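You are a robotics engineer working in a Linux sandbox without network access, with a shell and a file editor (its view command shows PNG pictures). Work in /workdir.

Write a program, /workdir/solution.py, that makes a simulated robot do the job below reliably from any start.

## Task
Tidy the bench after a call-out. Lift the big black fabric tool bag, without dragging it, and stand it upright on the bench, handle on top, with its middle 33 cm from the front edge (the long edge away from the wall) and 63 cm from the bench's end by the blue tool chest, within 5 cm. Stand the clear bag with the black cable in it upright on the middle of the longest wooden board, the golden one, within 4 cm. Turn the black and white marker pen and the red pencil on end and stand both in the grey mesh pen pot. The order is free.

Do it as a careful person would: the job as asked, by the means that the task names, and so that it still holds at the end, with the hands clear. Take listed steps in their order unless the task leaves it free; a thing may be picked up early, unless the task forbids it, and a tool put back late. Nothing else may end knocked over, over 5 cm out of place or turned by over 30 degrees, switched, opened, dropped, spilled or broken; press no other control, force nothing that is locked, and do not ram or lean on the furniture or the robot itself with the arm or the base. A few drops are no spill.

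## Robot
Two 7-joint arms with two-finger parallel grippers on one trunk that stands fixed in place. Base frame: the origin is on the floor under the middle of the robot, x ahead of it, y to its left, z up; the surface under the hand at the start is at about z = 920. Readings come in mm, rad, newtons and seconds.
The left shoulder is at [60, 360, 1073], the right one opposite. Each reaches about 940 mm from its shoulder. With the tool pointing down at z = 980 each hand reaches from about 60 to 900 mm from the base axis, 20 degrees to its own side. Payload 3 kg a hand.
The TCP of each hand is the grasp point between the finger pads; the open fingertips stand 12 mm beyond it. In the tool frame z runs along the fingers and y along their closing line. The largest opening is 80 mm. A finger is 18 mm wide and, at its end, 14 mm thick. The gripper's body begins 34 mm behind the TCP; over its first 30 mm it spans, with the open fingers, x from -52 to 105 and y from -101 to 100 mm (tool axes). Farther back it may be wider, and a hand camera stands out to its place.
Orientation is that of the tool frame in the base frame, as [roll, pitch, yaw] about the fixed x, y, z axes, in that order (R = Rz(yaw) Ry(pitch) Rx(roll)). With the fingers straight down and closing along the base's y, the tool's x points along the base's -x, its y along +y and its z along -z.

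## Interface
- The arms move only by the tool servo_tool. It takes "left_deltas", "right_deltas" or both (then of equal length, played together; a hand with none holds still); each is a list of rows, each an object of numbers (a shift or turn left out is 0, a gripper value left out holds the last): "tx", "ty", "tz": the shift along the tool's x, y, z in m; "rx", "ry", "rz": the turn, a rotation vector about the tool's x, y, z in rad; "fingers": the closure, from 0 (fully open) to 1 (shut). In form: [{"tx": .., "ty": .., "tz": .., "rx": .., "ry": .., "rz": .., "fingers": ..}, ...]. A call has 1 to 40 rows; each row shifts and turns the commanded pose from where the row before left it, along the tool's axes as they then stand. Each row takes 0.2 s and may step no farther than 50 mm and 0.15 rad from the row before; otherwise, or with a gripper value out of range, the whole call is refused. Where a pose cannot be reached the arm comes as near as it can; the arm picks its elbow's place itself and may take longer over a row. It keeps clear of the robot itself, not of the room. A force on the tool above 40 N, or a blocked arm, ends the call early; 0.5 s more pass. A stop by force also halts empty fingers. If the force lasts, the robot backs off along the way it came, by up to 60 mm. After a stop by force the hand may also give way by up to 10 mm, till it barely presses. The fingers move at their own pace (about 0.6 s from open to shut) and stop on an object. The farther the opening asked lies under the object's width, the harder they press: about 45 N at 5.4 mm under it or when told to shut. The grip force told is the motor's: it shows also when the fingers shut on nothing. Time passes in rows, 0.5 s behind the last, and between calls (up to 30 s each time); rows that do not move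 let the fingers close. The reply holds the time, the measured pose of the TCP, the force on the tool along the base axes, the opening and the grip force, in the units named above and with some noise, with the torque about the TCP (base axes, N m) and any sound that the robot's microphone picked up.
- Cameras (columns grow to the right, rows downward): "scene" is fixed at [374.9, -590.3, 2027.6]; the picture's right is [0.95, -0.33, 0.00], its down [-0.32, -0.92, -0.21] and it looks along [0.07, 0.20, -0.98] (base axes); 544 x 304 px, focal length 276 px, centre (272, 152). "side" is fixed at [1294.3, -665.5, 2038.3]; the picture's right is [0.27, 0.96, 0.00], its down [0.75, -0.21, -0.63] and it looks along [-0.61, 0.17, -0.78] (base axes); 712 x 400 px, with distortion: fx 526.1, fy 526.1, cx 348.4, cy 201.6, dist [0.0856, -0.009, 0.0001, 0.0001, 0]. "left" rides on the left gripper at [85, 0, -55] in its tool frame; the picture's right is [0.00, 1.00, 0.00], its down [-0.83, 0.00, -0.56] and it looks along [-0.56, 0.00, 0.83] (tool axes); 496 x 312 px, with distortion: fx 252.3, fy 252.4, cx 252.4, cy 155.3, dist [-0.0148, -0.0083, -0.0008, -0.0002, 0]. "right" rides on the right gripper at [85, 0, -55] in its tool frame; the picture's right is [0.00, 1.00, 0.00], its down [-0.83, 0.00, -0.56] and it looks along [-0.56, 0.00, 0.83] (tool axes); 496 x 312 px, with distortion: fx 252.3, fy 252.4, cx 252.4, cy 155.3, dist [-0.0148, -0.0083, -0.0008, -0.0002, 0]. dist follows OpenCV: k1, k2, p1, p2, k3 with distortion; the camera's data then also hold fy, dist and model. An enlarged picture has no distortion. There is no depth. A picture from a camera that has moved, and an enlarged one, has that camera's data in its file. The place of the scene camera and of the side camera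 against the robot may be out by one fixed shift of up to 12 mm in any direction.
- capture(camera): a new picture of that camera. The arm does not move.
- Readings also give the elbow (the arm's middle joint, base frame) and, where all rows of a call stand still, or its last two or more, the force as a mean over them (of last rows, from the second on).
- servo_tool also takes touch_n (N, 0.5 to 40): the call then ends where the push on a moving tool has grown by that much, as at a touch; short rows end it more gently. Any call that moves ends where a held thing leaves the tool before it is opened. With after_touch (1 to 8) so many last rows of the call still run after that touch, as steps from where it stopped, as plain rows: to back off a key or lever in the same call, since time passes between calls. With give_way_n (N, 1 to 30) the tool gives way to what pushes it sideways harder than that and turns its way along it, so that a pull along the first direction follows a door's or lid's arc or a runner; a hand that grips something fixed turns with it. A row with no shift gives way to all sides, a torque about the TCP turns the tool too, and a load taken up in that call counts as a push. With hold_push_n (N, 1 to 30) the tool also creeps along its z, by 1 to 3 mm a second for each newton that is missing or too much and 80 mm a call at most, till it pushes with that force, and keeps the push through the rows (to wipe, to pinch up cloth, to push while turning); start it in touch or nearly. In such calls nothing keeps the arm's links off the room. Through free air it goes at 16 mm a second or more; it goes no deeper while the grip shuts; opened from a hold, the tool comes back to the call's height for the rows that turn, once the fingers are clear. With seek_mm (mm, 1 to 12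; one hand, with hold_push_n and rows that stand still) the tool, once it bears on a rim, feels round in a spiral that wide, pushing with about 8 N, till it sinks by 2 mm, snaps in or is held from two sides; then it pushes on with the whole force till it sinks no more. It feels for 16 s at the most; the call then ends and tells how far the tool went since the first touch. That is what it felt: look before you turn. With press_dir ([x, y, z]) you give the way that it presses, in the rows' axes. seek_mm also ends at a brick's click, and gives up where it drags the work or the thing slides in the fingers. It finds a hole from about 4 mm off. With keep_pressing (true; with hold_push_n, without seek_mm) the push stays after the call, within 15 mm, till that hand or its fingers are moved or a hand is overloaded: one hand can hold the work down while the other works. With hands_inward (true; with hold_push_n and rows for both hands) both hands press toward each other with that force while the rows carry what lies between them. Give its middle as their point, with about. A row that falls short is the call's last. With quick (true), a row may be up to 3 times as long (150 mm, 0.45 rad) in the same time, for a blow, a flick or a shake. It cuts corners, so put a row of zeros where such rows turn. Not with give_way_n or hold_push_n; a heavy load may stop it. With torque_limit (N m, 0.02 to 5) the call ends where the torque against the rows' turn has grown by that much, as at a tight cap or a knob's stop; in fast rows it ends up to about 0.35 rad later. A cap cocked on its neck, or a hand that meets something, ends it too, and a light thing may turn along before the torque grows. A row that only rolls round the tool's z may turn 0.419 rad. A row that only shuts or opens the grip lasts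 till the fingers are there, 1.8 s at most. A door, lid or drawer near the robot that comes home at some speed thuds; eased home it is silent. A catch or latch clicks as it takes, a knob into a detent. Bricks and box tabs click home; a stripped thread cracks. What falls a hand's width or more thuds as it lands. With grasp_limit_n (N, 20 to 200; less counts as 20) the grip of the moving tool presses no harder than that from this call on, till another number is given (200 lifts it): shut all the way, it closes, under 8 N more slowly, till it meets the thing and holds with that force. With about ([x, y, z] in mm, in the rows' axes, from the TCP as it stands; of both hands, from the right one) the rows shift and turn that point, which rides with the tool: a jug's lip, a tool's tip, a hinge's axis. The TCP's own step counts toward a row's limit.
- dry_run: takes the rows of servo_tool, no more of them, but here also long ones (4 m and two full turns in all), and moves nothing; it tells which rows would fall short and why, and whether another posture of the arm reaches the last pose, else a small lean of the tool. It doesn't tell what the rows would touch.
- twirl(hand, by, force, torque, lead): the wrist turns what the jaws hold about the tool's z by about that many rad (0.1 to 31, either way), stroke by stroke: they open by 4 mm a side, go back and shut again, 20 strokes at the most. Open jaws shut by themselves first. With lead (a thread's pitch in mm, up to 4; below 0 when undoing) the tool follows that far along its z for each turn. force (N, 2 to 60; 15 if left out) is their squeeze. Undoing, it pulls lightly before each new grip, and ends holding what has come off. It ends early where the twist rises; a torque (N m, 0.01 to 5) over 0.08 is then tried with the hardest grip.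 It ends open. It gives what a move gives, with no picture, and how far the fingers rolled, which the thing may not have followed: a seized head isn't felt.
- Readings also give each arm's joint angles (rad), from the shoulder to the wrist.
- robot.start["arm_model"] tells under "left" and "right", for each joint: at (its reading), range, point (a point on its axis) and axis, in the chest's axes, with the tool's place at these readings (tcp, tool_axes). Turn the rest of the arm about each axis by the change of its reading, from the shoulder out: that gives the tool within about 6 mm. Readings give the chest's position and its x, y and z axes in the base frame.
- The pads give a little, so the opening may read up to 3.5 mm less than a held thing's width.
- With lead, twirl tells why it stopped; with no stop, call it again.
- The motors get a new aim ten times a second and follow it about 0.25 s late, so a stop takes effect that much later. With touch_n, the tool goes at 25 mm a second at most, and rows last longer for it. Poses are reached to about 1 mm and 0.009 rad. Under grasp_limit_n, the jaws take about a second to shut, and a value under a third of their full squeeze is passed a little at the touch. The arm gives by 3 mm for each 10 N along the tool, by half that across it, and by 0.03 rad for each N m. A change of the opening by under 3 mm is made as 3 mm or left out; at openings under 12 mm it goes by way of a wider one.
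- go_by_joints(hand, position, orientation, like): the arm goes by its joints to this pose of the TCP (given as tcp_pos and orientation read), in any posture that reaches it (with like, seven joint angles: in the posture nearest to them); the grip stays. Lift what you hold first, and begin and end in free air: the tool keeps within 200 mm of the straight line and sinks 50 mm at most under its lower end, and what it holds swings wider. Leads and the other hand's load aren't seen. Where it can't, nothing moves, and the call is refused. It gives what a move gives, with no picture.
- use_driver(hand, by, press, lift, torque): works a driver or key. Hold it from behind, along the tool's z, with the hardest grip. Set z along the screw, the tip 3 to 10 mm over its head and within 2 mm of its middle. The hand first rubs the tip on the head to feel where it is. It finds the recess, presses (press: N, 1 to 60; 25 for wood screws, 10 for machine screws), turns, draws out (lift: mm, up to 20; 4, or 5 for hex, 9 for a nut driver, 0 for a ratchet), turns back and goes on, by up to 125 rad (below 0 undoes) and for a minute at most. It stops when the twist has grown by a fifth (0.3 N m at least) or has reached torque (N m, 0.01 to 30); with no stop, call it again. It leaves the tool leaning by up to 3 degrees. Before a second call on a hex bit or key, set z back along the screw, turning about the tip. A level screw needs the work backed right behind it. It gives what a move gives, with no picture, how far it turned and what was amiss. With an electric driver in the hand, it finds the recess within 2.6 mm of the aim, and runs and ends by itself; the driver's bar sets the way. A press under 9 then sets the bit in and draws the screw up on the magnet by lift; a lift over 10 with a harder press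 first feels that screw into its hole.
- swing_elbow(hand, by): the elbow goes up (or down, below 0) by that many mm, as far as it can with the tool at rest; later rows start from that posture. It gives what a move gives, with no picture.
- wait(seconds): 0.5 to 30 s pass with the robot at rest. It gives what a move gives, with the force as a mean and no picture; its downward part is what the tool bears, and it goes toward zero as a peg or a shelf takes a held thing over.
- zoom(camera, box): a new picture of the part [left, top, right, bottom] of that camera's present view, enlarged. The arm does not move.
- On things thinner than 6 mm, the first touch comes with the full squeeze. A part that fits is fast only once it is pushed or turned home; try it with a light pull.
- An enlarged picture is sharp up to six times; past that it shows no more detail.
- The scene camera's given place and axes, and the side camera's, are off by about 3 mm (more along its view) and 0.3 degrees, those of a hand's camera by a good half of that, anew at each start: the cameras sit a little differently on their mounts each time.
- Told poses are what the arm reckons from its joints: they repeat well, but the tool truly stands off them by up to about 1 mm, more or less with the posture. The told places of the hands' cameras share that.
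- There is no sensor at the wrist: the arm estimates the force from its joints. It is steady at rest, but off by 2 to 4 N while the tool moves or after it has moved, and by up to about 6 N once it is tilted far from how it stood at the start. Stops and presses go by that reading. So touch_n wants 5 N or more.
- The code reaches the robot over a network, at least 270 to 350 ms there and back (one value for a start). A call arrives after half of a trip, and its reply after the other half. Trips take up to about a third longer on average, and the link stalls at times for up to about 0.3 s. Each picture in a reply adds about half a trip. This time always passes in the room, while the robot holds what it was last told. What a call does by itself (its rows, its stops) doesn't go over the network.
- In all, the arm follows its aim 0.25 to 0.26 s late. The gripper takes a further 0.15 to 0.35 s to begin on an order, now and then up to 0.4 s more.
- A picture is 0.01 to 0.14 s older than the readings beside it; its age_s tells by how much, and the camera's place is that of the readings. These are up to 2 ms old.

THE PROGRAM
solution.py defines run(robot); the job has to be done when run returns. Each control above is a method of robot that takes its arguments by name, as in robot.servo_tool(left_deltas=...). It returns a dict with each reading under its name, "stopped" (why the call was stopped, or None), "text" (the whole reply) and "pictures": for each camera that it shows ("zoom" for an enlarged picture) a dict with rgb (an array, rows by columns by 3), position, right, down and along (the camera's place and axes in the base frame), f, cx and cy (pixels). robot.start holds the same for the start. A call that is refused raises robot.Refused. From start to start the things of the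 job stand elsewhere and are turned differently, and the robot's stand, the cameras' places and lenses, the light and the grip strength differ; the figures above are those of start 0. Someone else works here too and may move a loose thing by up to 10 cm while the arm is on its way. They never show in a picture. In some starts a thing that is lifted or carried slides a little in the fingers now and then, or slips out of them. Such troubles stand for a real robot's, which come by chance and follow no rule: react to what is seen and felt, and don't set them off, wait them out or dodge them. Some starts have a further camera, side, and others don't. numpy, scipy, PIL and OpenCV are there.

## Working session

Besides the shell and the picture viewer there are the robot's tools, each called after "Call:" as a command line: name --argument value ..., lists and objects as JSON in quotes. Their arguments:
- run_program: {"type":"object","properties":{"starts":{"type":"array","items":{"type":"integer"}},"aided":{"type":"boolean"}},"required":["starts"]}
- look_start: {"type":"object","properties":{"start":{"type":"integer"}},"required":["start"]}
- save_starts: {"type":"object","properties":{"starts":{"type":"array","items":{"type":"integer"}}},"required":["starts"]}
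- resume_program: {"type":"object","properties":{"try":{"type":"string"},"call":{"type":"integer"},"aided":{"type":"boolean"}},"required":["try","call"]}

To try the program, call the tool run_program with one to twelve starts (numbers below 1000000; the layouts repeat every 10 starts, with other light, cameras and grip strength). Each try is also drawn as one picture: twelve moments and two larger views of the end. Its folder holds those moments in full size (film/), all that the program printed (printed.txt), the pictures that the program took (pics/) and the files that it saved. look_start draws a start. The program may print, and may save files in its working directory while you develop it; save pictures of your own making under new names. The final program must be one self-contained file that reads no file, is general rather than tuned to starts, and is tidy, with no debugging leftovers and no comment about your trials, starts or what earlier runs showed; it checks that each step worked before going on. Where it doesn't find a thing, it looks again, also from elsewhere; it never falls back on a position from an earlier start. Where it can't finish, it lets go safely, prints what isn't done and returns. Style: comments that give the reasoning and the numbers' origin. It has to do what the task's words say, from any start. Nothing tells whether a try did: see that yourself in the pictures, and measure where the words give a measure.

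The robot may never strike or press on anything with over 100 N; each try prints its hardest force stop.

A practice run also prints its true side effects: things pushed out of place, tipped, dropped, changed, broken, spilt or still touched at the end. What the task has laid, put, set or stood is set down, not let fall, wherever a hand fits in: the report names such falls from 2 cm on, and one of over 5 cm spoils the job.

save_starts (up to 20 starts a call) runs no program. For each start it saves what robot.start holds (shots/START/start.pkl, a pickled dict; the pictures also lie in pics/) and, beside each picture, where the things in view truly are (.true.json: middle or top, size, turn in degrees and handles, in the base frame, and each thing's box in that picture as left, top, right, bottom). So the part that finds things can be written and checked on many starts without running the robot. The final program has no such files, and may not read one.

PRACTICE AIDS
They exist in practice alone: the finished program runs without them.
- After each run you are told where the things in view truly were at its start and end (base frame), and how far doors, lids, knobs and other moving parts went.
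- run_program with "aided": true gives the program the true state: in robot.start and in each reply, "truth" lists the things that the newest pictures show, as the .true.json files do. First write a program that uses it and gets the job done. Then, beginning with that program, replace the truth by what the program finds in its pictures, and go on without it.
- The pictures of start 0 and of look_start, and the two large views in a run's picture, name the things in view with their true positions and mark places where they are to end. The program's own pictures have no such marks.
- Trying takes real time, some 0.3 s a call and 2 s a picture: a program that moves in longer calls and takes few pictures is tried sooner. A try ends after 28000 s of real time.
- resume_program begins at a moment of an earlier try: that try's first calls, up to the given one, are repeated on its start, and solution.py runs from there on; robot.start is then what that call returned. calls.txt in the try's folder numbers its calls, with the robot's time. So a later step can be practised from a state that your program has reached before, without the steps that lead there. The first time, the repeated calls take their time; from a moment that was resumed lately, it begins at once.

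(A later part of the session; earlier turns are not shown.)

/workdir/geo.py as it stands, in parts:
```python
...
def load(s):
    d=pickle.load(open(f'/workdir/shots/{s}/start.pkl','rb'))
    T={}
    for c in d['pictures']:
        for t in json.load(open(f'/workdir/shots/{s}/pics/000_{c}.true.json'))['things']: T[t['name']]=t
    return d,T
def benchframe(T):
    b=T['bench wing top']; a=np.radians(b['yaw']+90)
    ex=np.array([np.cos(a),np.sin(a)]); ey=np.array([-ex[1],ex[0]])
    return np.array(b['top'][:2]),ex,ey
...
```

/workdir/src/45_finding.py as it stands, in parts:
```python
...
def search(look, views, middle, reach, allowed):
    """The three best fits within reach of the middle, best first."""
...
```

```bash
cd /workdir && cat t17.py ds.py dev/x5.py lg.py lv.py offline.py
```

```text
from t13 import *
for run in (NEW+RUNS)[int(sys.argv[1])::2]:
    P=pics(run); S=[]
    for p in P:
        if p['tag']=='survey' and p['camera']!='zoom': S.append(p)
        if len([q for q in S if q['camera'] in HANDS])==6: break
    last=S[-1]; TB=tbench(last); out=[run[-7:]]; hide=[]
    V=[view(p) for p in S if p['camera']!='side']
    for n,look in LOOKS.items():
        t0=time.time()
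        if n=='bag': mid=np.array([450,0,920.]); reach=950; ok=lambda x:(np.linalg.norm(level(x),axis=-1)<1200)&(x[...,0]>100)
        else: mid=B.point(350,750); reach=800; ok=lambda x:(B.depth(x)>0)&(B.depth(x)<750)&((x-B.corner)@B.along>0)&((x-B.corner)@B.along<1450)
        F=search(look,[v.without(hide) for v in V],mid,reach,ok); T=tplace(last,n); f=F[0]
        e=np.linalg.inv(T.frame)@np.append(f.foot,1)
        out.append(f"{n[:4]} {e[0]:.0f},{e[1]:.0f},{np.degrees(wrap(f.yaw-T.yaw,look.period)) if look.period else 0:.0f}° {f.score:.2f}/{max([g.score for g in F if gap(g.foot,f.foot)>40]+[0]):.2f} {time.time()-t0:.0f}s|")
        if n in('bag','pouch'): c=look.parts[-1].corners; hide.append(carried(f.frame,(c-c.mean(0))*1.15+c.mean(0)))
        if n=='bag':
            W=[v.without(hide) for v in V]; B,s1=front_edge(W,f.foot); B1,s2=bench_end([v for v in W if v.on_hand],B); g=TB.point(330,630)
            out.append(f"front {s1:.2f} {B.depth(g)-330:.0f} end {s2:.2f} {gap(B1.point(330,630),g):.0f}")
            V+=[view(p) for p in P if p['tag']=='corner']; B,s2=bench_end([v.without(hide) for v in V if v.on_hand],B); e=B.point(330,630)-g
            out.append(f"-> {s2:.2f} {e@TB.inward:.0f},{e@TB.along:.0f}|")
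            if gap(e,0*e)>30: B=TB
    print(*out,flush=True)
"""dev dataset helpers"""
import pickle,glob,numpy as np,cv2,time,sys
exec(''.join(open(f).read()+'\n\n' for f in sorted(glob.glob('/workdir/src/*.py'))))
from lv import pics,tile
RUNS=['006_start1','007_start0','007_start11','007_start2','007_start3','007_start4','007_start5']
NEW=['012_start%d'%k for k in (10,12,13,14,15,16,17,18,19,6,7,8)]
def view(p):
    d=dict(p['meta'],rgb=p['rgb']); v=View(d,p['readings'][p['camera']+'_width'] if p['camera'] in HANDS else None); v.p=p; return v
def tplace(p,n):
    t=p['truth'][n]; return Place(np.array(t['centre'][:2]+[float(t['foot_top_z'][0]) if n=='pouch' else 920.]),np.radians(t['yaw']))
def draw(v,parts,frame,im=None,col=(0,255,0),s=1):
    im=cv2.resize(v.p['rgb'],None,fx=s,fy=s,interpolation=cv2.INTER_CUBIC) if im is None else im
    for part in parts:
        px,_=v.project(carried(frame,part.corners)); cv2.polylines(im,[cv2.convexHull(((px+.5)*s-.5).round().astype(np.int32))],True,col,1)
    return im
def experiment(robot):
    job=Job(robot); body=job.body; L=job.layout; e=job.eyes
    for hand in sorted(HANDS, key=lambda h: -abs(body.frame(h)[1, 3])): e.park(hand)
    for c in ('scene','side'):
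        if c in robot.start['pictures']: e.snap(c,'survey')
    for hand in HANDS:
        e.snap(hand,'survey')
        for a in (25,-25):
            body.begin(fan_plans(body,hand,np.radians(a)),e.blocks()); e.snap(hand,'survey')
        e.park(hand)
    b = robot.T['bench wing top']; a = np.radians(b['yaw'] + 90); ex = heading(a); ey = np.cross(UP, ex)
    L.bench = Bench(np.array(b['top']) - 485 * ex + 630 * ey, ex, -ey)
    for n in ('bag', 'pouch', 'board', 'pot', 'marker', 'pencil'): e.sync(n)
    def look(tag,target,side,tilt,dist):
        plans=view_plans(body,L,HANDS,target,[(0.0,side)],np.radians(tilt),dist)
        if not plans or plans[0].merit<0.2: return False
        try:
            e.park(other_hand(plans[0].hand)); plan=body.begin([p for p in plans if p.hand==plans[0].hand],e.blocks())
        except Trouble as t: print('T',t); return False
        e.snap(plan.hand,tag); return True
    for tilt,dist in ((25,520),(38,620),(50,780),(58,900)):
        if look('corner',L.bench.point(150,60),bearing(L.bench.along),tilt,dist): print('corner',tilt); break
    rng=np.random.default_rng(int(abs(robot.start['pictures']['scene']['position'][0])*10))
    for name,h,n,views in (('bag',130,6,((50,420),(35,430))),('pouch',100,8,((40,310),(28,330),(50,330)))):
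        off=rng.uniform(0,6.3); done=0
        for k in range(n):
            tilt,dist=views[k%len(views)]
            done+=look('orbit '+name,L.places[name].foot+h*UP,off+k*2*np.pi/n,tilt,dist)
        print(name,done)
import pickle,sys,numpy as np
L=pickle.load(open(f'runs/{sys.argv[1]}/log.pkl','rb')); a,b=int(sys.argv[2]),int(sys.argv[3]); h=sys.argv[4]; names=sys.argv[5:]
for n,w,st,rd,T in L['calls']:
    if a<=n<=b:
        print(n,w,rd['t'],rd[h+'_tcp_pos'],np.round(np.degrees(rd[h+'_orientation'])),'F',rd[h+'_force'],'T',rd[h+'_wrist_torque'],'w',rd[h+'_width'],rd[h+'_gripper_force'],*[(T[k].get('centre'),T[k].get('yaw'),T[k].get('tilt'),T[k].get('foot_top_z')) for k in names if k in T],'STOP' if st else '')
"""lv.py run cols width gamma sel...   (sel: call number, a-b range, or tag substring)"""
import pickle,sys,numpy as np,cv2
def pics(run):
    L=pickle.load(open(f'/workdir/runs/{run}/log.pkl','rb'))
    for p in L['pics']: p['rgb']=cv2.imdecode(p['png'],1)
    return L['pics']
def tile(ims,cols,w,out='/workdir/v/a.png'):
    R=[]
    for a,label in ims:
        a=cv2.resize(np.ascontiguousarray(a),(w,int(a.shape[0]*w/a.shape[1])),interpolation=cv2.INTER_AREA if w<a.shape[1] else cv2.INTER_CUBIC)
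        if a.ndim==2: a=np.dstack([a]*3)
        cv2.putText(a,label,(3,12),0,0.45,(0,255,0),1); R.append(a)
    h=max(a.shape[0] for a in R); rows=-(-len(R)//cols); W=np.zeros((rows*h,cols*w,3),np.uint8)
    for i,a in enumerate(R): W[i//cols*h:i//cols*h+a.shape[0],i%cols*w:(i%cols+1)*w]=a
    cv2.imwrite(out,W[...,::-1])
if __name__=='__main__':
    ims=[]
    for run in sys.argv[1].split(','):
      for p in pics(run):
        for s in sys.argv[5:]:
            if s[0].isdigit():
                a,*b=map(int,s.split('-')); ok=a<=p['call']<=(b[0] if b else a)
            else: ok=s in p['tag']
            if ok: ims.append(((255*(p['rgb']/255.)**float(sys.argv[4])).astype(np.uint8),f"{run[-7:]} {p['call']} {p['camera']} {p['tag']}")); break
    tile(ims,int(sys.argv[2]),int(sys.argv[3]))
import pickle,time,glob,sys
from geo import load,benchframe
exec(''.join(open(f).read()+'\n\n' for f in sorted(glob.glob('/workdir/src/*.py'))))
NAMES={'packed tool bag':'bag','bagged cable':'pouch','oak sign board':'board','pen pot':'pot','marker pen':'marker','pencil':'pencil'}
class Fake:
    class Refused(Exception): pass
    def __init__(s,d): s.start=dict(d)
def true_layout(T):
    L=Layout(); c,ex,ey=benchframe(T)
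    L.bench=Bench(np.append(c-485*ex+630*ey,920.),np.append(ex,0),-np.append(ey,0))
    for k,n in NAMES.items(): L.places[n]=Place(np.array(T[k]['centre'][:2]+[920.]),np.radians(T[k]['yaw']))
    return L
def parked(b):
    for h,sg in zip(HANDS,(1,-1)):
        a=b.arms[h]; q,ok=a.solve(b.posture(h)[None],pose([170,sg*640,1400],-UP,-heading(sg*1.0))[None],40,0.2)
        b.readings[h+'_joint angles']=q[0]
```

View /workdir/start0/pics/000_side.png

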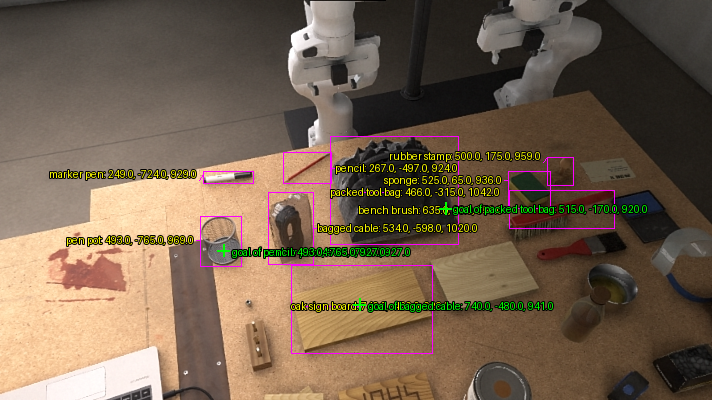

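```bash
cd /workdir && cat t13.py | head -20; cat t8.py; cat exp.py; ls runs | tail -30; python - <<'E'
import json,glob
from geo import load,benchframe
import numpy as np
for s in range(20):
    d,T=load(s)[:2]
    c,ex,ey=benchframe(T)
    o=[]
    for n in ('packed tool bag','bagged cable','oak sign board','pen pot','marker pen','pencil'):
        v=np.array(T[n]['centre'][:2])-c
        o.append(f"{n.split()[-1][:4]} {v@ex+485:.0f},{630-v@ey:.0f},{(T[n]['yaw']-np.degrees(np.arctan2(ex[1],ex[0]))+180)%360-180:.0f}")
    print(s,'rob',round(-c@ex+485),round(630+c@ey),round(np.degrees(np.arctan2(ex[1],ex[0]))),*o,'side' in d['pictures'],sep=' | ')
E
```

```text
from ds import *
cv2.setNumThreads(1)
def tbench(p):
    b=p['truth']['bench wing top']; ex=heading(np.radians(b['yaw']+90)); ey=np.cross(UP,ex); return Bench(np.array(b['top'])-485*ex+630*ey,ex,-ey)
if __name__=='__main__':
  for run in (NEW+RUNS)[int(sys.argv[1])::2]:
    P=pics(run); S=[]
    for p in P:
        if p['tag']=='survey' and p['camera']!='zoom': S.append(p)
        if len([q for q in S if q['camera'] in HANDS])==6: break
    if len(sys.argv)>2: S=[p for p in S if p['camera']!='side']
    V=[view(p) for p in S]; last=S[-1]; B=tbench(last); out=[run[-7:]]; hide=[]
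    for n,look in LOOKS.items():
        t0=time.time()
        if n=='bag': mid=np.array([450,0,920.]); reach=950; ok=lambda x:(np.linalg.norm(level(x),axis=-1)<1200)&(x[...,0]>100)
        else: mid=B.point(350,750); reach=800; ok=lambda x:(B.depth(x)>0)&(B.depth(x)<750)&((x-B.corner)@B.along>0)&((x-B.corner)@B.along<1450)
        f=search(look,[v.without(hide) for v in V],mid,reach,ok); T=tplace(last,n)
        if f is None: out.append(n+' NONE'); continue
        e=np.linalg.inv(T.frame)@np.append(f.foot,1)
        out.append(f"{n[:4]} {e[0]:.0f},{e[1]:.0f},{np.degrees(wrap(f.yaw-T.yaw,look.period)) if look.period else 0:.0f}° {f.score:.2f} {time.time()-t0:.0f}s|")
from offline import *
for s in range(10):
    d,T=load(s); b=Body(Fake(d)); L=true_layout(T)
    o=[]
    for h in sorted(HANDS, key=lambda h: -abs(b.frame(h)[1, 3])):
        for a in (75,):
            P=fan_plans(b,h,np.radians(a)); r=b.route(h,b.posture(h),P[0].first,Layout().blocks(floor=280)); o.append((h,a,round(P[0].merit,2),r and len(r))); b.readings[h+'_joint angles']=P[0].first
    for h in HANDS:
        for a in (25,-25,75):
            P=fan_plans(b,h,np.radians(a)); r=b.route(h,b.posture(h),P[0].first,Layout().blocks(floor=280)); o.append((h,a,round(P[0].merit,2),r and len(r))); b.readings[h+'_joint angles']=P[0].first
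    print(s,o,P[0].frames[0][:3,3].round(),P[0].first.round(2))
"""exp.py file : builds solution.py from the truth build with Job.run replaced by the experiment in file"""
import sys,subprocess
subprocess.run(['python','build.py',sys.argv[2] if len(sys.argv)>2 else 'truth'])
s=open('solution.py').read()
s=s.replace("_run=run\n",open(sys.argv[1]).read()+"\n_run=experiment\n"); open('solution.py','w').write(s); compile(s,'s','exec')
002_start0
003_start0
004_start0
005_start0
006_start0
006_start1
007_start0
007_start11
007_start2
007_start3
007_start4
007_start5
008_start0
009_start0
010_start11
011_start11
012_start10
012_start12
012_start13
012_start14
012_start15
012_start16
012_start17
012_start18
012_start19
012_start6
012_start7
012_start8
0 | rob | -185 | 460 | 0 | bag 281,775,-93 | cabl 349,1058,-64 | boar 555,940,-90 | pot 308,1225,-49 | pen 64,1184,84 | penc 82,957,-64 | True
1 | rob | -235 | 1110 | 0 | bag 261,762,-93 | cabl 386,1039,-178 | boar 555,940,-90 | pot 208,1012,-4 | pen 170,1175,-10 | penc 66,692,72 | True
2 | rob | -435 | 810 | 45 | bag 257,810,-90 | cabl 220,1025,-127 | boar 555,940,-90 | pot 167,1190,61 | pen 59,1060,-106 | penc 52,882,-127 | True
3 | rob | -335 | 1310 | 0 | bag 298,803,179 | cabl 365,1016,179 | boar 555,940,-90 | pot 168,1117,-90 | pen 44,1184,-143 | penc 30,870,67 | True
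4 | rob | -335 | 1110 | 0 | bag 291,799,-86 | cabl 214,1220,-3 | boar 471,1055,-6 | pot 121,1043,-107 | pen 51,1177,-78 | penc 55,872,-124 | True
5 | rob | -285 | 860 | 0 | bag 256,810,-90 | cabl 346,1168,2 | boar 555,940,-90 | pot 241,1029,142 | pen 73,944,67 | penc 86,618,179 | True
6 | rob | -235 | 1010 | 0 | bag 267,854,-94 | cabl 362,1119,-104 | boar 599,910,-84 | pot 123,1113,146 | pen 48,1229,-22 | penc 72,821,70 | True
7 | rob | -185 | 560 | 0 | bag 328,850,-86 | cabl 385,1144,-161 | boar 555,940,-90 | pot 39,1119,155 | pen 49,1215,7 | penc 123,974,-121 | True
8 | rob | -335 | 910 | 0 | bag 312,748,-94 | cabl 260,1224,-129 | boar 555,940,-90 | pot 248,967,43 | pen 71,1073,166 | penc 55,603,-129 | True
9 | rob | -235 | 910 | 0 | bag 273,783,87 | cabl 372,1192,119 | boar 543,950,-101 | pot 179,1058,116 | pen 40,1164,134 | penc 41,916,-58 | True
10 | rob | -185 | 460 | 0 | bag 281,775,-93 | cabl 349,1058,-64 | boar 555,940,-90 | pot 308,1225,-50 | pen 64,1184,84 | penc 82,957,-64 | True
11 | rob | -235 | 1110 | 0 | bag 262,763,-93 | cabl 386,1039,-178 | boar 555,940,-90 | pot 208,1012,-4 | pen 170,1175,-10 | penc 66,692,72 | True
12 | rob | -435 | 810 | 45 | bag 257,810,-90 | cabl 220,1025,-127 | boar 555,940,-90 | pot 167,1190,61 | pen 59,1060,-106 | penc 52,882,-127 | True
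13 | rob | -335 | 1310 | 0 | bag 298,804,179 | cabl 365,1016,179 | boar 555,940,-90 | pot 168,1117,-90 | pen 44,1184,-143 | penc 30,870,67 | True
14 | rob | -335 | 1110 | 0 | bag 291,799,-86 | cabl 214,1220,-3 | boar 471,1055,-6 | pot 121,1043,-107 | pen 51,1177,-78 | penc 55,872,-124 | True
15 | rob | -285 | 860 | 0 | bag 256,810,-90 | cabl 346,1168,2 | boar 555,940,-90 | pot 241,1029,142 | pen 73,944,67 | penc 86,618,179 | True
16 | rob | -235 | 1010 | 0 | bag 267,855,-94 | cabl 362,1119,-104 | boar 599,910,-85 | pot 123,1113,146 | pen 48,1229,-22 | penc 72,821,70 | True
17 | rob | -185 | 560 | 0 | bag 328,850,-86 | cabl 385,1144,-161 | boar 555,940,-90 | pot 39,1119,155 | pen 49,1215,7 | penc 123,974,-121 | True
18 | rob | -335 | 910 | 0 | bag 312,747,-94 | cabl 260,1223,-129 | boar 555,940,-90 | pot 248,967,43 | pen 71,1073,166 | penc 55,603,-129 | True
19 | rob | -235 | 910 | 0 | bag 273,782,87 | cabl 373,1192,119 | boar 543,950,-101 | pot 179,1058,116 | pen 40,1164,134 | penc 41,916,-58 | True
```

```bash
cd /workdir && grep -h "~ call" runs/00[67]*/printed.txt runs/012*/printed.txt | cut -c1-190 | head -50; grep -h "potted" runs/00[67]*/printed.txt | cut -c1-260 | head -12; grep -h "! call" runs/00[67]*/printed.txt | cut -c1-150 | sed 's/call [0-9]*//' | cut -c1-70 | sort | uniq -c
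```

```text
  ~ call 44 servo_tool: bag moved [21. -1.  4.] to [597.0, 477.0, 1053.0] yaw -90.0->-90.0 tilt 8 hand dist 117 t=78.7
  ~ call 44 servo_tool: bench brush moved [-49.  26.  -9.] to [635.0, 765.0, 950.0] yaw -86.0->-83.0 tilt 177 hand dist 359 t=78.7
  ~ call 45 servo_tool: bag moved [41.  0. 34.] to [638.0, 477.0, 1087.0] yaw -90.0->-89.0 tilt 18 hand dist 121 t=80.3
  ~ call 46 capture left: bag moved [-12.   0.   2.] to [626.0, 477.0, 1089.0] yaw -89.0->-89.0 tilt 13 hand dist 119 t=80.3
  ~ call 47 capture right: bag moved [24.  0. -4.] to [650.0, 477.0, 1085.0] yaw -89.0->-89.0 tilt 24 hand dist 124 t=80.3
  ~ call 48 servo_tool: bag moved [  6.   1. -14.] to [656.0, 478.0, 1071.0] yaw -89.0->-89.0 tilt 20 hand dist 130 t=83.4
  ~ call 49 servo_tool: bag moved [  1.  -2. 109.] to [657.0, 476.0, 1180.0] yaw -89.0->-89.0 tilt 21 hand dist 130 t=85.4
  ~ call 50 go_by_joints: bag moved [-233.  238.   77.] to [424.0, 714.0, 1257.0] yaw -89.0->-4.0 tilt 21 hand dist 123 t=87.7
  ~ call 51 go_by_joints: bag moved [-295.   33.    3.] to [129.0, 747.0, 1260.0] yaw -4.0->68.0 tilt 23 hand dist 119 t=90.1
  ~ call 52 capture scene: bag moved [11. -3.  2.] to [140.0, 744.0, 1262.0] yaw 68.0->68.0 tilt 18 hand dist 114 t=90.1
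  ~ call 53 zoom scene: bag moved [-8.  1. -1.] to [132.0, 745.0, 1261.0] yaw 68.0->68.0 tilt 22 hand dist 117 t=90.1
  ~ call 54 zoom scene: bag moved [ 6. -1.  0.] to [138.0, 744.0, 1261.0] yaw 68.0->68.0 tilt 19 hand dist 116 t=90.1
  ~ call 59 go_by_joints: bag moved [ 252. -204.   -1.] to [388.0, 540.0, 1260.0] yaw 68.0->17.0 tilt 24 hand dist 117 t=95.0
  ~ call 60 capture left: bag moved [ 6. 42.  2.] to [394.0, 582.0, 1262.0] yaw 17.0->13.0 tilt 37 hand dist 126 t=95.0
  ~ call 61 go_by_joints: bag moved [  16. -352.   -1.] to [410.0, 230.0, 1261.0] yaw 13.0->-45.0 tilt 24 hand dist 120 t=97.2
  ~ call 62 capture left: bag moved [30.  1. -1.] to [440.0, 231.0, 1260.0] yaw -45.0->-45.0 tilt 30 hand dist 123 t=97.2
  ~ call 63 go_by_joints: bag moved [-286.  536.    5.] to [154.0, 767.0, 1265.0] yaw -45.0->59.0 tilt 20 hand dist 111 t=100.1
  ~ call 64 capture right: bag moved [ -3. -47.   1.] to [151.0, 720.0, 1266.0] yaw 59.0->58.0 tilt 15 hand dist 112 t=100.1
  ~ call 65 go_by_joints: bag moved [-29.  22.  -7.] to [122.0, 742.0, 1259.0] yaw 58.0->55.0 tilt 28 hand dist 122 t=102.3
  ~ call 66 capture right: bag moved [10. 19.  1.] to [132.0, 761.0, 1260.0] yaw 55.0->54.0 tilt 27 hand dist 119 t=102.3
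  ~ call 67 go_by_joints: bag moved [  4. -13.   0.] to [136.0, 748.0, 1260.0] yaw 54.0->53.0 tilt 23 hand dist 118 t=104.5
  ~ call 68 capture right: bag moved [ 18. -26.   6.] to [154.0, 722.0, 1266.0] yaw 53.0->53.0 tilt 12 hand dist 112 t=104.5
  ~ call 69 go_by_joints: bag moved [-16.  17.  -6.] to [138.0, 739.0, 1260.0] yaw 53.0->53.0 tilt 20 hand dist 117 t=107.2
  ~ call 70 go_by_joints: bag moved [-132.  -53. -458.] to [6.0, 686.0, 802.0] yaw 53.0->91.0 tilt 73 hand dist 522 t=109.8
  ~ call 71 capture left: bag moved [-172.   64. -643.] to [-166.0, 750.0, 159.0] yaw 91.0->-64.0 tilt 95 hand dist 1182 t=109.8
  ~ call 72 capture right: bag moved [-341.   80.  -30.] to [-507.0, 830.0, 129.0] yaw -64.0->-85.0 tilt 105 hand dist 1321 t=109.8
  ~ call 73 go_by_joints: bag moved [ 4. -5. -3.] to [-503.0, 825.0, 126.0] yaw -85.0->-129.0 tilt 104 hand dist 1424 t=113.3
  ~ call 132 servo_tool: pine offcut moved [  0.   0. -18.] to [970.0, -25.0, 929.0] yaw -105.0->-70.0 tilt 0 hand dist 426 t=198.5
  ~ call 164 servo_tool: marker moved [12.  4. -2.] to [458.0, 105.0, 990.0] yaw 15.0->16.0 tilt 70 hand dist 51 t=254.1
  ~ call 190 servo_tool: pencil moved [-18.  17. -13.] to [428.0, 91.0, 996.0] yaw -134.0->-175.0 tilt 88 hand dist 77 t=302.6
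  ~ call 44 servo_tool: bag moved [15. -2. -9.] to [503.0, -319.0, 1042.0] yaw -93.0->-93.0 tilt 0 hand dist 118 t=70.9
  ~ call 83 wait: bag moved [17. -3.  4.] to [523.0, -322.0, 1051.0] yaw -93.0->-93.0 tilt 5 hand dist 112 t=136.7
  ~ call 88 servo_tool: bag moved [14.  0. -9.] to [537.0, -322.0, 1042.0] yaw -93.0->-93.0 tilt 0 hand dist 116 t=142.1
  ~ call 128 wait: bag moved [12. -2. -1.] to [551.0, -325.0, 1047.0] yaw -93.0->-93.0 tilt 3 hand dist 114 t=210.0
  ~ call 128 wait: maple plaque moved [9. 2. 0.] to [749.0, -168.0, 929.0] yaw -90.0->-88.0 tilt 0 hand dist 312 t=210.0
  ~ call 130 servo_tool: bag moved [-53.   3.  67.] to [498.0, -322.0, 1114.0] yaw -93.0->-92.0 tilt 20 hand dist 114 t=214.9
  ~ call 132 servo_tool: bag moved [-37. 133.   2.] to [461.0, -189.0, 1116.0] yaw -92.0->-89.0 tilt 20 hand dist 114 t=219.7
  ~ call 135 servo_tool: bag moved [ 67.   0. -58.] to [528.0, -189.0, 1058.0] yaw -89.0->-89.0 tilt 10 hand dist 114 t=228.1
  ~ call 137 servo_tool: bag moved [11.  0. -7.] to [539.0, -189.0, 1051.0] yaw -89.0->-89.0 tilt 6 hand dist 115 t=231.6
  ~ call 142 servo_tool: bag moved [ 9.  0. -6.] to [550.0, -189.0, 1046.0] yaw -89.0->-89.0 tilt 2 hand dist 117 t=237.9
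  ~ call 143 servo_tool: bag moved [21.  2. 90.] to [571.0, -187.0, 1136.0] yaw -89.0->-89.0 tilt 16 hand dist 126 t=239.8
  ~ call 144 go_by_joints: bag moved [-106. -384.   81.] to [465.0, -571.0, 1217.0] yaw -89.0->-168.0 tilt 16 hand dist 118 t=241.9
  ~ call 144 go_by_joints: pouch moved [-36. -90. -57.] to [498.0, -688.0, 963.0] yaw -64.0->24.0 tilt 89 hand dist 396 t=241.9
  ~ call 144 go_by_joints: pot moved [   5. -116.    0.] to [498.0, -881.0, 969.0] yaw -49.0->-74.0 tilt 0 hand dist 493 t=241.9
  ~ call 145 go_by_joints: bag moved [-306. -166.   48.] to [159.0, -737.0, 1265.0] yaw -168.0->120.0 tilt 9 hand dist 108 t=243.9
  ~ call 146 capture scene: bag moved [-34. -17.  -6.] to [125.0, -754.0, 1259.0] yaw 120.0->121.0 tilt 26 hand dist 121 t=243.9
  ~ call 147 zoom scene: bag moved [36.  7.  7.] to [161.0, -747.0, 1266.0] yaw 121.0->121.0 tilt 12 hand dist 107 t=243.9
  ~ call 148 zoom scene: bag moved [-27.  13.  -4.] to [134.0, -734.0, 1262.0] yaw 121.0->122.0 tilt 19 hand dist 115 t=243.9
  ~ call 149 zoom scene: bag moved [-18.  -6.  -2.] to [116.0, -740.0, 1260.0] yaw 122.0->122.0 tilt 28 hand dist 123 t=243.9
  ~ call 150 zoom scene: bag moved [38. -6.  4.] to [154.0, -746.0, 1264.0] yaw 122.0->122.0 tilt 14 hand dist 109 t=243.9
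potted marker {'name': 'marker pen', 'centre': [458.0, 105.0, 990.0], 'size': [135.0, 20.0, 18.0], 'yaw': 16.0, 'tilt': 70, 'foot_top_z': [923.0, 1056.0]}
potted marker {'name': 'marker pen', 'centre': [457.0, 106.0, 990.0], 'size': [135.0, 20.0, 18.0], 'yaw': 15.0, 'tilt': 69, 'foot_top_z': [923.0, 1056.0]}
potted pencil {'name': 'pencil', 'centre': [428.0, 91.0, 996.0], 'size': [172.0, 8.0, 8.0], 'yaw': -175.0, 'tilt': 88, 'foot_top_z': [923.0, 1069.0]}
potted marker {'name': 'marker pen', 'centre': [513.0, -881.0, 989.0], 'size': [135.0, 20.0, 18.0], 'yaw': -180.0, 'tilt': 68, 'foot_top_z': [923.0, 1055.0]}
potted marker {'name': 'marker pen', 'centre': [458.0, 104.0, 990.0], 'size': [135.0, 20.0, 18.0], 'yaw': 16.0, 'tilt': 70, 'foot_top_z': [923.0, 1056.0]}
potted marker {'name': 'marker pen', 'centre': [458.0, 105.0, 990.0], 'size': [135.0, 20.0, 18.0], 'yaw': 19.0, 'tilt': 70, 'foot_top_z': [923.0, 1057.0]}
potted pencil {'name': 'pencil', 'centre': [459.0, 93.0, 995.0], 'size': [172.0, 8.0, 8.0], 'yaw': -170.0, 'tilt': 57, 'foot_top_z': [922.0, 1068.0]}
potted marker {'name': 'marker pen', 'centre': [501.0, 179.0, 990.0], 'size': [135.0, 20.0, 18.0], 'yaw': -96.0, 'tilt': 81, 'foot_top_z': [922.0, 1058.0]}
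potted marker {'name': 'marker pen', 'centre': [503.0, 178.0, 990.0], 'size': [135.0, 20.0, 18.0], 'yaw': -91.0, 'tilt': 83, 'foot_top_z': [922.0, 1057.0]}
potted pencil {'name': 'pencil', 'centre': [510.0, 209.0, 996.0], 'size': [172.0, 8.0, 8.0], 'yaw': 40.0, 'tilt': 96, 'foot_top_z': [923.0, 1070.0]}
potted marker {'name': 'marker pen', 'centre': [472.0, 70.0, 990.0], 'size': [135.0, 20.0, 18.0], 'yaw': 9.0, 'tilt': 69, 'foot_top_z': [923.0, 1057.0]}
potted marker {'name': 'marker pen', 'centre': [472.0, 70.0, 990.0], 'size': [135.0, 20.0, 18.0], 'yaw': 9.0, 'tilt': 69, 'foot_top_z': [923.0, 1056.0]}
      1   !  go_by_joints stopped: stopped (left hand): the arm was blocked (u
      1   !  servo_tool stopped: stopped in row 1 (left hand): the force on th
      1   !  servo_tool stopped: stopped in row 1 (left hand): the held thing 
      1   !  servo_tool stopped: stopped in row 1 (right hand): the force on t
      2   !  servo_tool stopped: stopped in row 1 (right hand): the held thing
      2   !  servo_tool stopped: stopped in row 11 (left hand): the force on t
      4   !  servo_tool stopped: stopped in row 11 (right hand): the force on 
      3   !  servo_tool stopped: stopped in row 12 (left hand): the force on t
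      3   !  servo_tool stopped: stopped in row 12 (right hand): the force on 
      1   !  servo_tool stopped: stopped in row 13 (right hand): the force on 
      4   !  servo_tool stopped: stopped in row 2 (left hand): the force on th
      4   !  servo_tool stopped: stopped in row 23 (left hand): the force on t
      2   !  servo_tool stopped: stopped in row 27 (left hand): the force on t
      2   !  servo_tool stopped: stopped in row 3 (left hand): the force on th
      1   !  servo_tool stopped: stopped in row 3 (right hand): the force on t
      3   !  servo_tool stopped: stopped in row 4 (left hand): the held thing 
      1   !  servo_tool stopped: stopped in row 7 (left hand): the held thing 
      1   !  servo_tool stopped: stopped in row 9 (left hand): the force on th
      1   !  text: ['heard: thud']
      1   !  wait stopped: stopped (left hand): the force on the tool passed i
      1   !  wait stopped: stopped (right hand): the force on the tool passed 
```

```bash
cd /workdir && grep -H "~ call" runs/0*/printed.txt | grep -E "(marker|pencil|pot|pouch|board|bag) moved \[ *-?[0-9]+\. +-?[0-9]+\. +-?[01]\.\]" | python -c "
import sys,re
for l in sys.stdin:
    v=[float(x) for x in re.search(r'moved \[(.*?)\]',l).group(1).split()]
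    if (v[0]**2+v[1]**2)**.5>25 and 'tilt 0' in l: print(l.strip()[5:].replace('/printed.txt:  ~','')[:200])
"; ls runs/007_start0; sed -n 1,5p runs/007_start0/calls.txt
```

```text
007_start0 call 144 go_by_joints: pot moved [   5. -116.    0.] to [498.0, -881.0, 969.0] yaw -49.0->-74.0 tilt 0 hand dist 493 t=241.9
007_start2 call 169 go_by_joints: pot moved [ 84. -94.   0.] to [778.0, 63.0, 969.0] yaw 106.0->118.0 tilt 0 hand dist 432 t=273.9
calls.txt
film
film.png
log.pkl
pics
printed.txt
solution.py
1 2.2 s go_by_joints
2 4.2 s go_by_joints
3 7.0 s go_by_joints
4 7.4 s capture
5 8.0 s zoom
```

```bash
cd /workdir && grep -H "~ call" runs/0*/printed.txt | grep -E "(marker|pencil) moved" | cut -c6-200 | sed 's/.printed.txt: *~//' | head -20
```

```text
006_start1 call 164 servo_tool: marker moved [12.  4. -2.] to [458.0, 105.0, 990.0] yaw 15.0->16.0 tilt 70 hand dist 51 t=254.1
006_start1 call 190 servo_tool: pencil moved [-18.  17. -13.] to [428.0, 91.0, 996.0] yaw -134.0->-175.0 tilt 88 hand dist 77 t=302.6
007_start0 call 292 servo_tool: marker moved [13. -1. -3.] to [513.0, -881.0, 989.0] yaw -176.0->-180.0 tilt 68 hand dist 51 t=467.8
007_start11 call 294 servo_tool: marker moved [11.  3. -2.] to [458.0, 104.0, 990.0] yaw 18.0->16.0 tilt 70 hand dist 50 t=450.0
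007_start11 call 325 servo_tool: pencil moved [  5.  12. -14.] to [459.0, 93.0, 995.0] yaw -165.0->-170.0 tilt 57 hand dist 75 t=509.9
007_start2 call 169 go_by_joints: marker moved [-32. -13.  -1.] to [494.0, 160.0, 928.0] yaw -61.0->-104.0 tilt 48 hand dist 314 t=273.9
007_start2 call 170 capture left: marker moved [25. -6.  2.] to [519.0, 154.0, 930.0] yaw -104.0->-104.0 tilt 106 hand dist 315 t=273.9
007_start2 call 171 go_by_joints: marker moved [ 9. -2. -1.] to [528.0, 152.0, 929.0] yaw -104.0->-103.0 tilt 162 hand dist 348 t=277.3
007_start3 call 201 servo_tool: marker moved [ 20. -64.   1.] to [399.0, 62.0, 930.0] yaw -143.0->-145.0 tilt 64 hand dist 79 t=331.9
007_start3 call 202 capture left: marker moved [ 1. -1.  0.] to [400.0, 61.0, 930.0] yaw -145.0->-145.0 tilt 72 hand dist 80 t=331.9
007_start3 call 237 servo_tool: marker moved [-8. -6.  0.] to [392.0, 55.0, 930.0] yaw -146.0->-145.0 tilt 72 hand dist 105 t=385.2
007_start3 call 281 servo_tool: marker moved [ -2. -14.  -2.] to [501.0, 179.0, 990.0] yaw -94.0->-96.0 tilt 81 hand dist 49 t=453.0
007_start3 call 310 servo_tool: pencil moved [ 23.  -1. -14.] to [510.0, 209.0, 996.0] yaw 75.0->40.0 tilt 96 hand dist 78 t=508.7
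007_start4 call 214 servo_tool: marker moved [11. -1. -2.] to [472.0, 70.0, 990.0] yaw 19.0->9.0 tilt 69 hand dist 51 t=363.6
007_start4 call 243 servo_tool: pencil moved [  0.  23. -13.] to [441.0, 73.0, 996.0] yaw 165.0->140.0 tilt 59 hand dist 77 t=418.3
007_start5 call 223 servo_tool: marker moved [ 8.  7. -2.] to [537.0, -159.0, 989.0] yaw 46.0->45.0 tilt 67 hand dist 51 t=393.2
```

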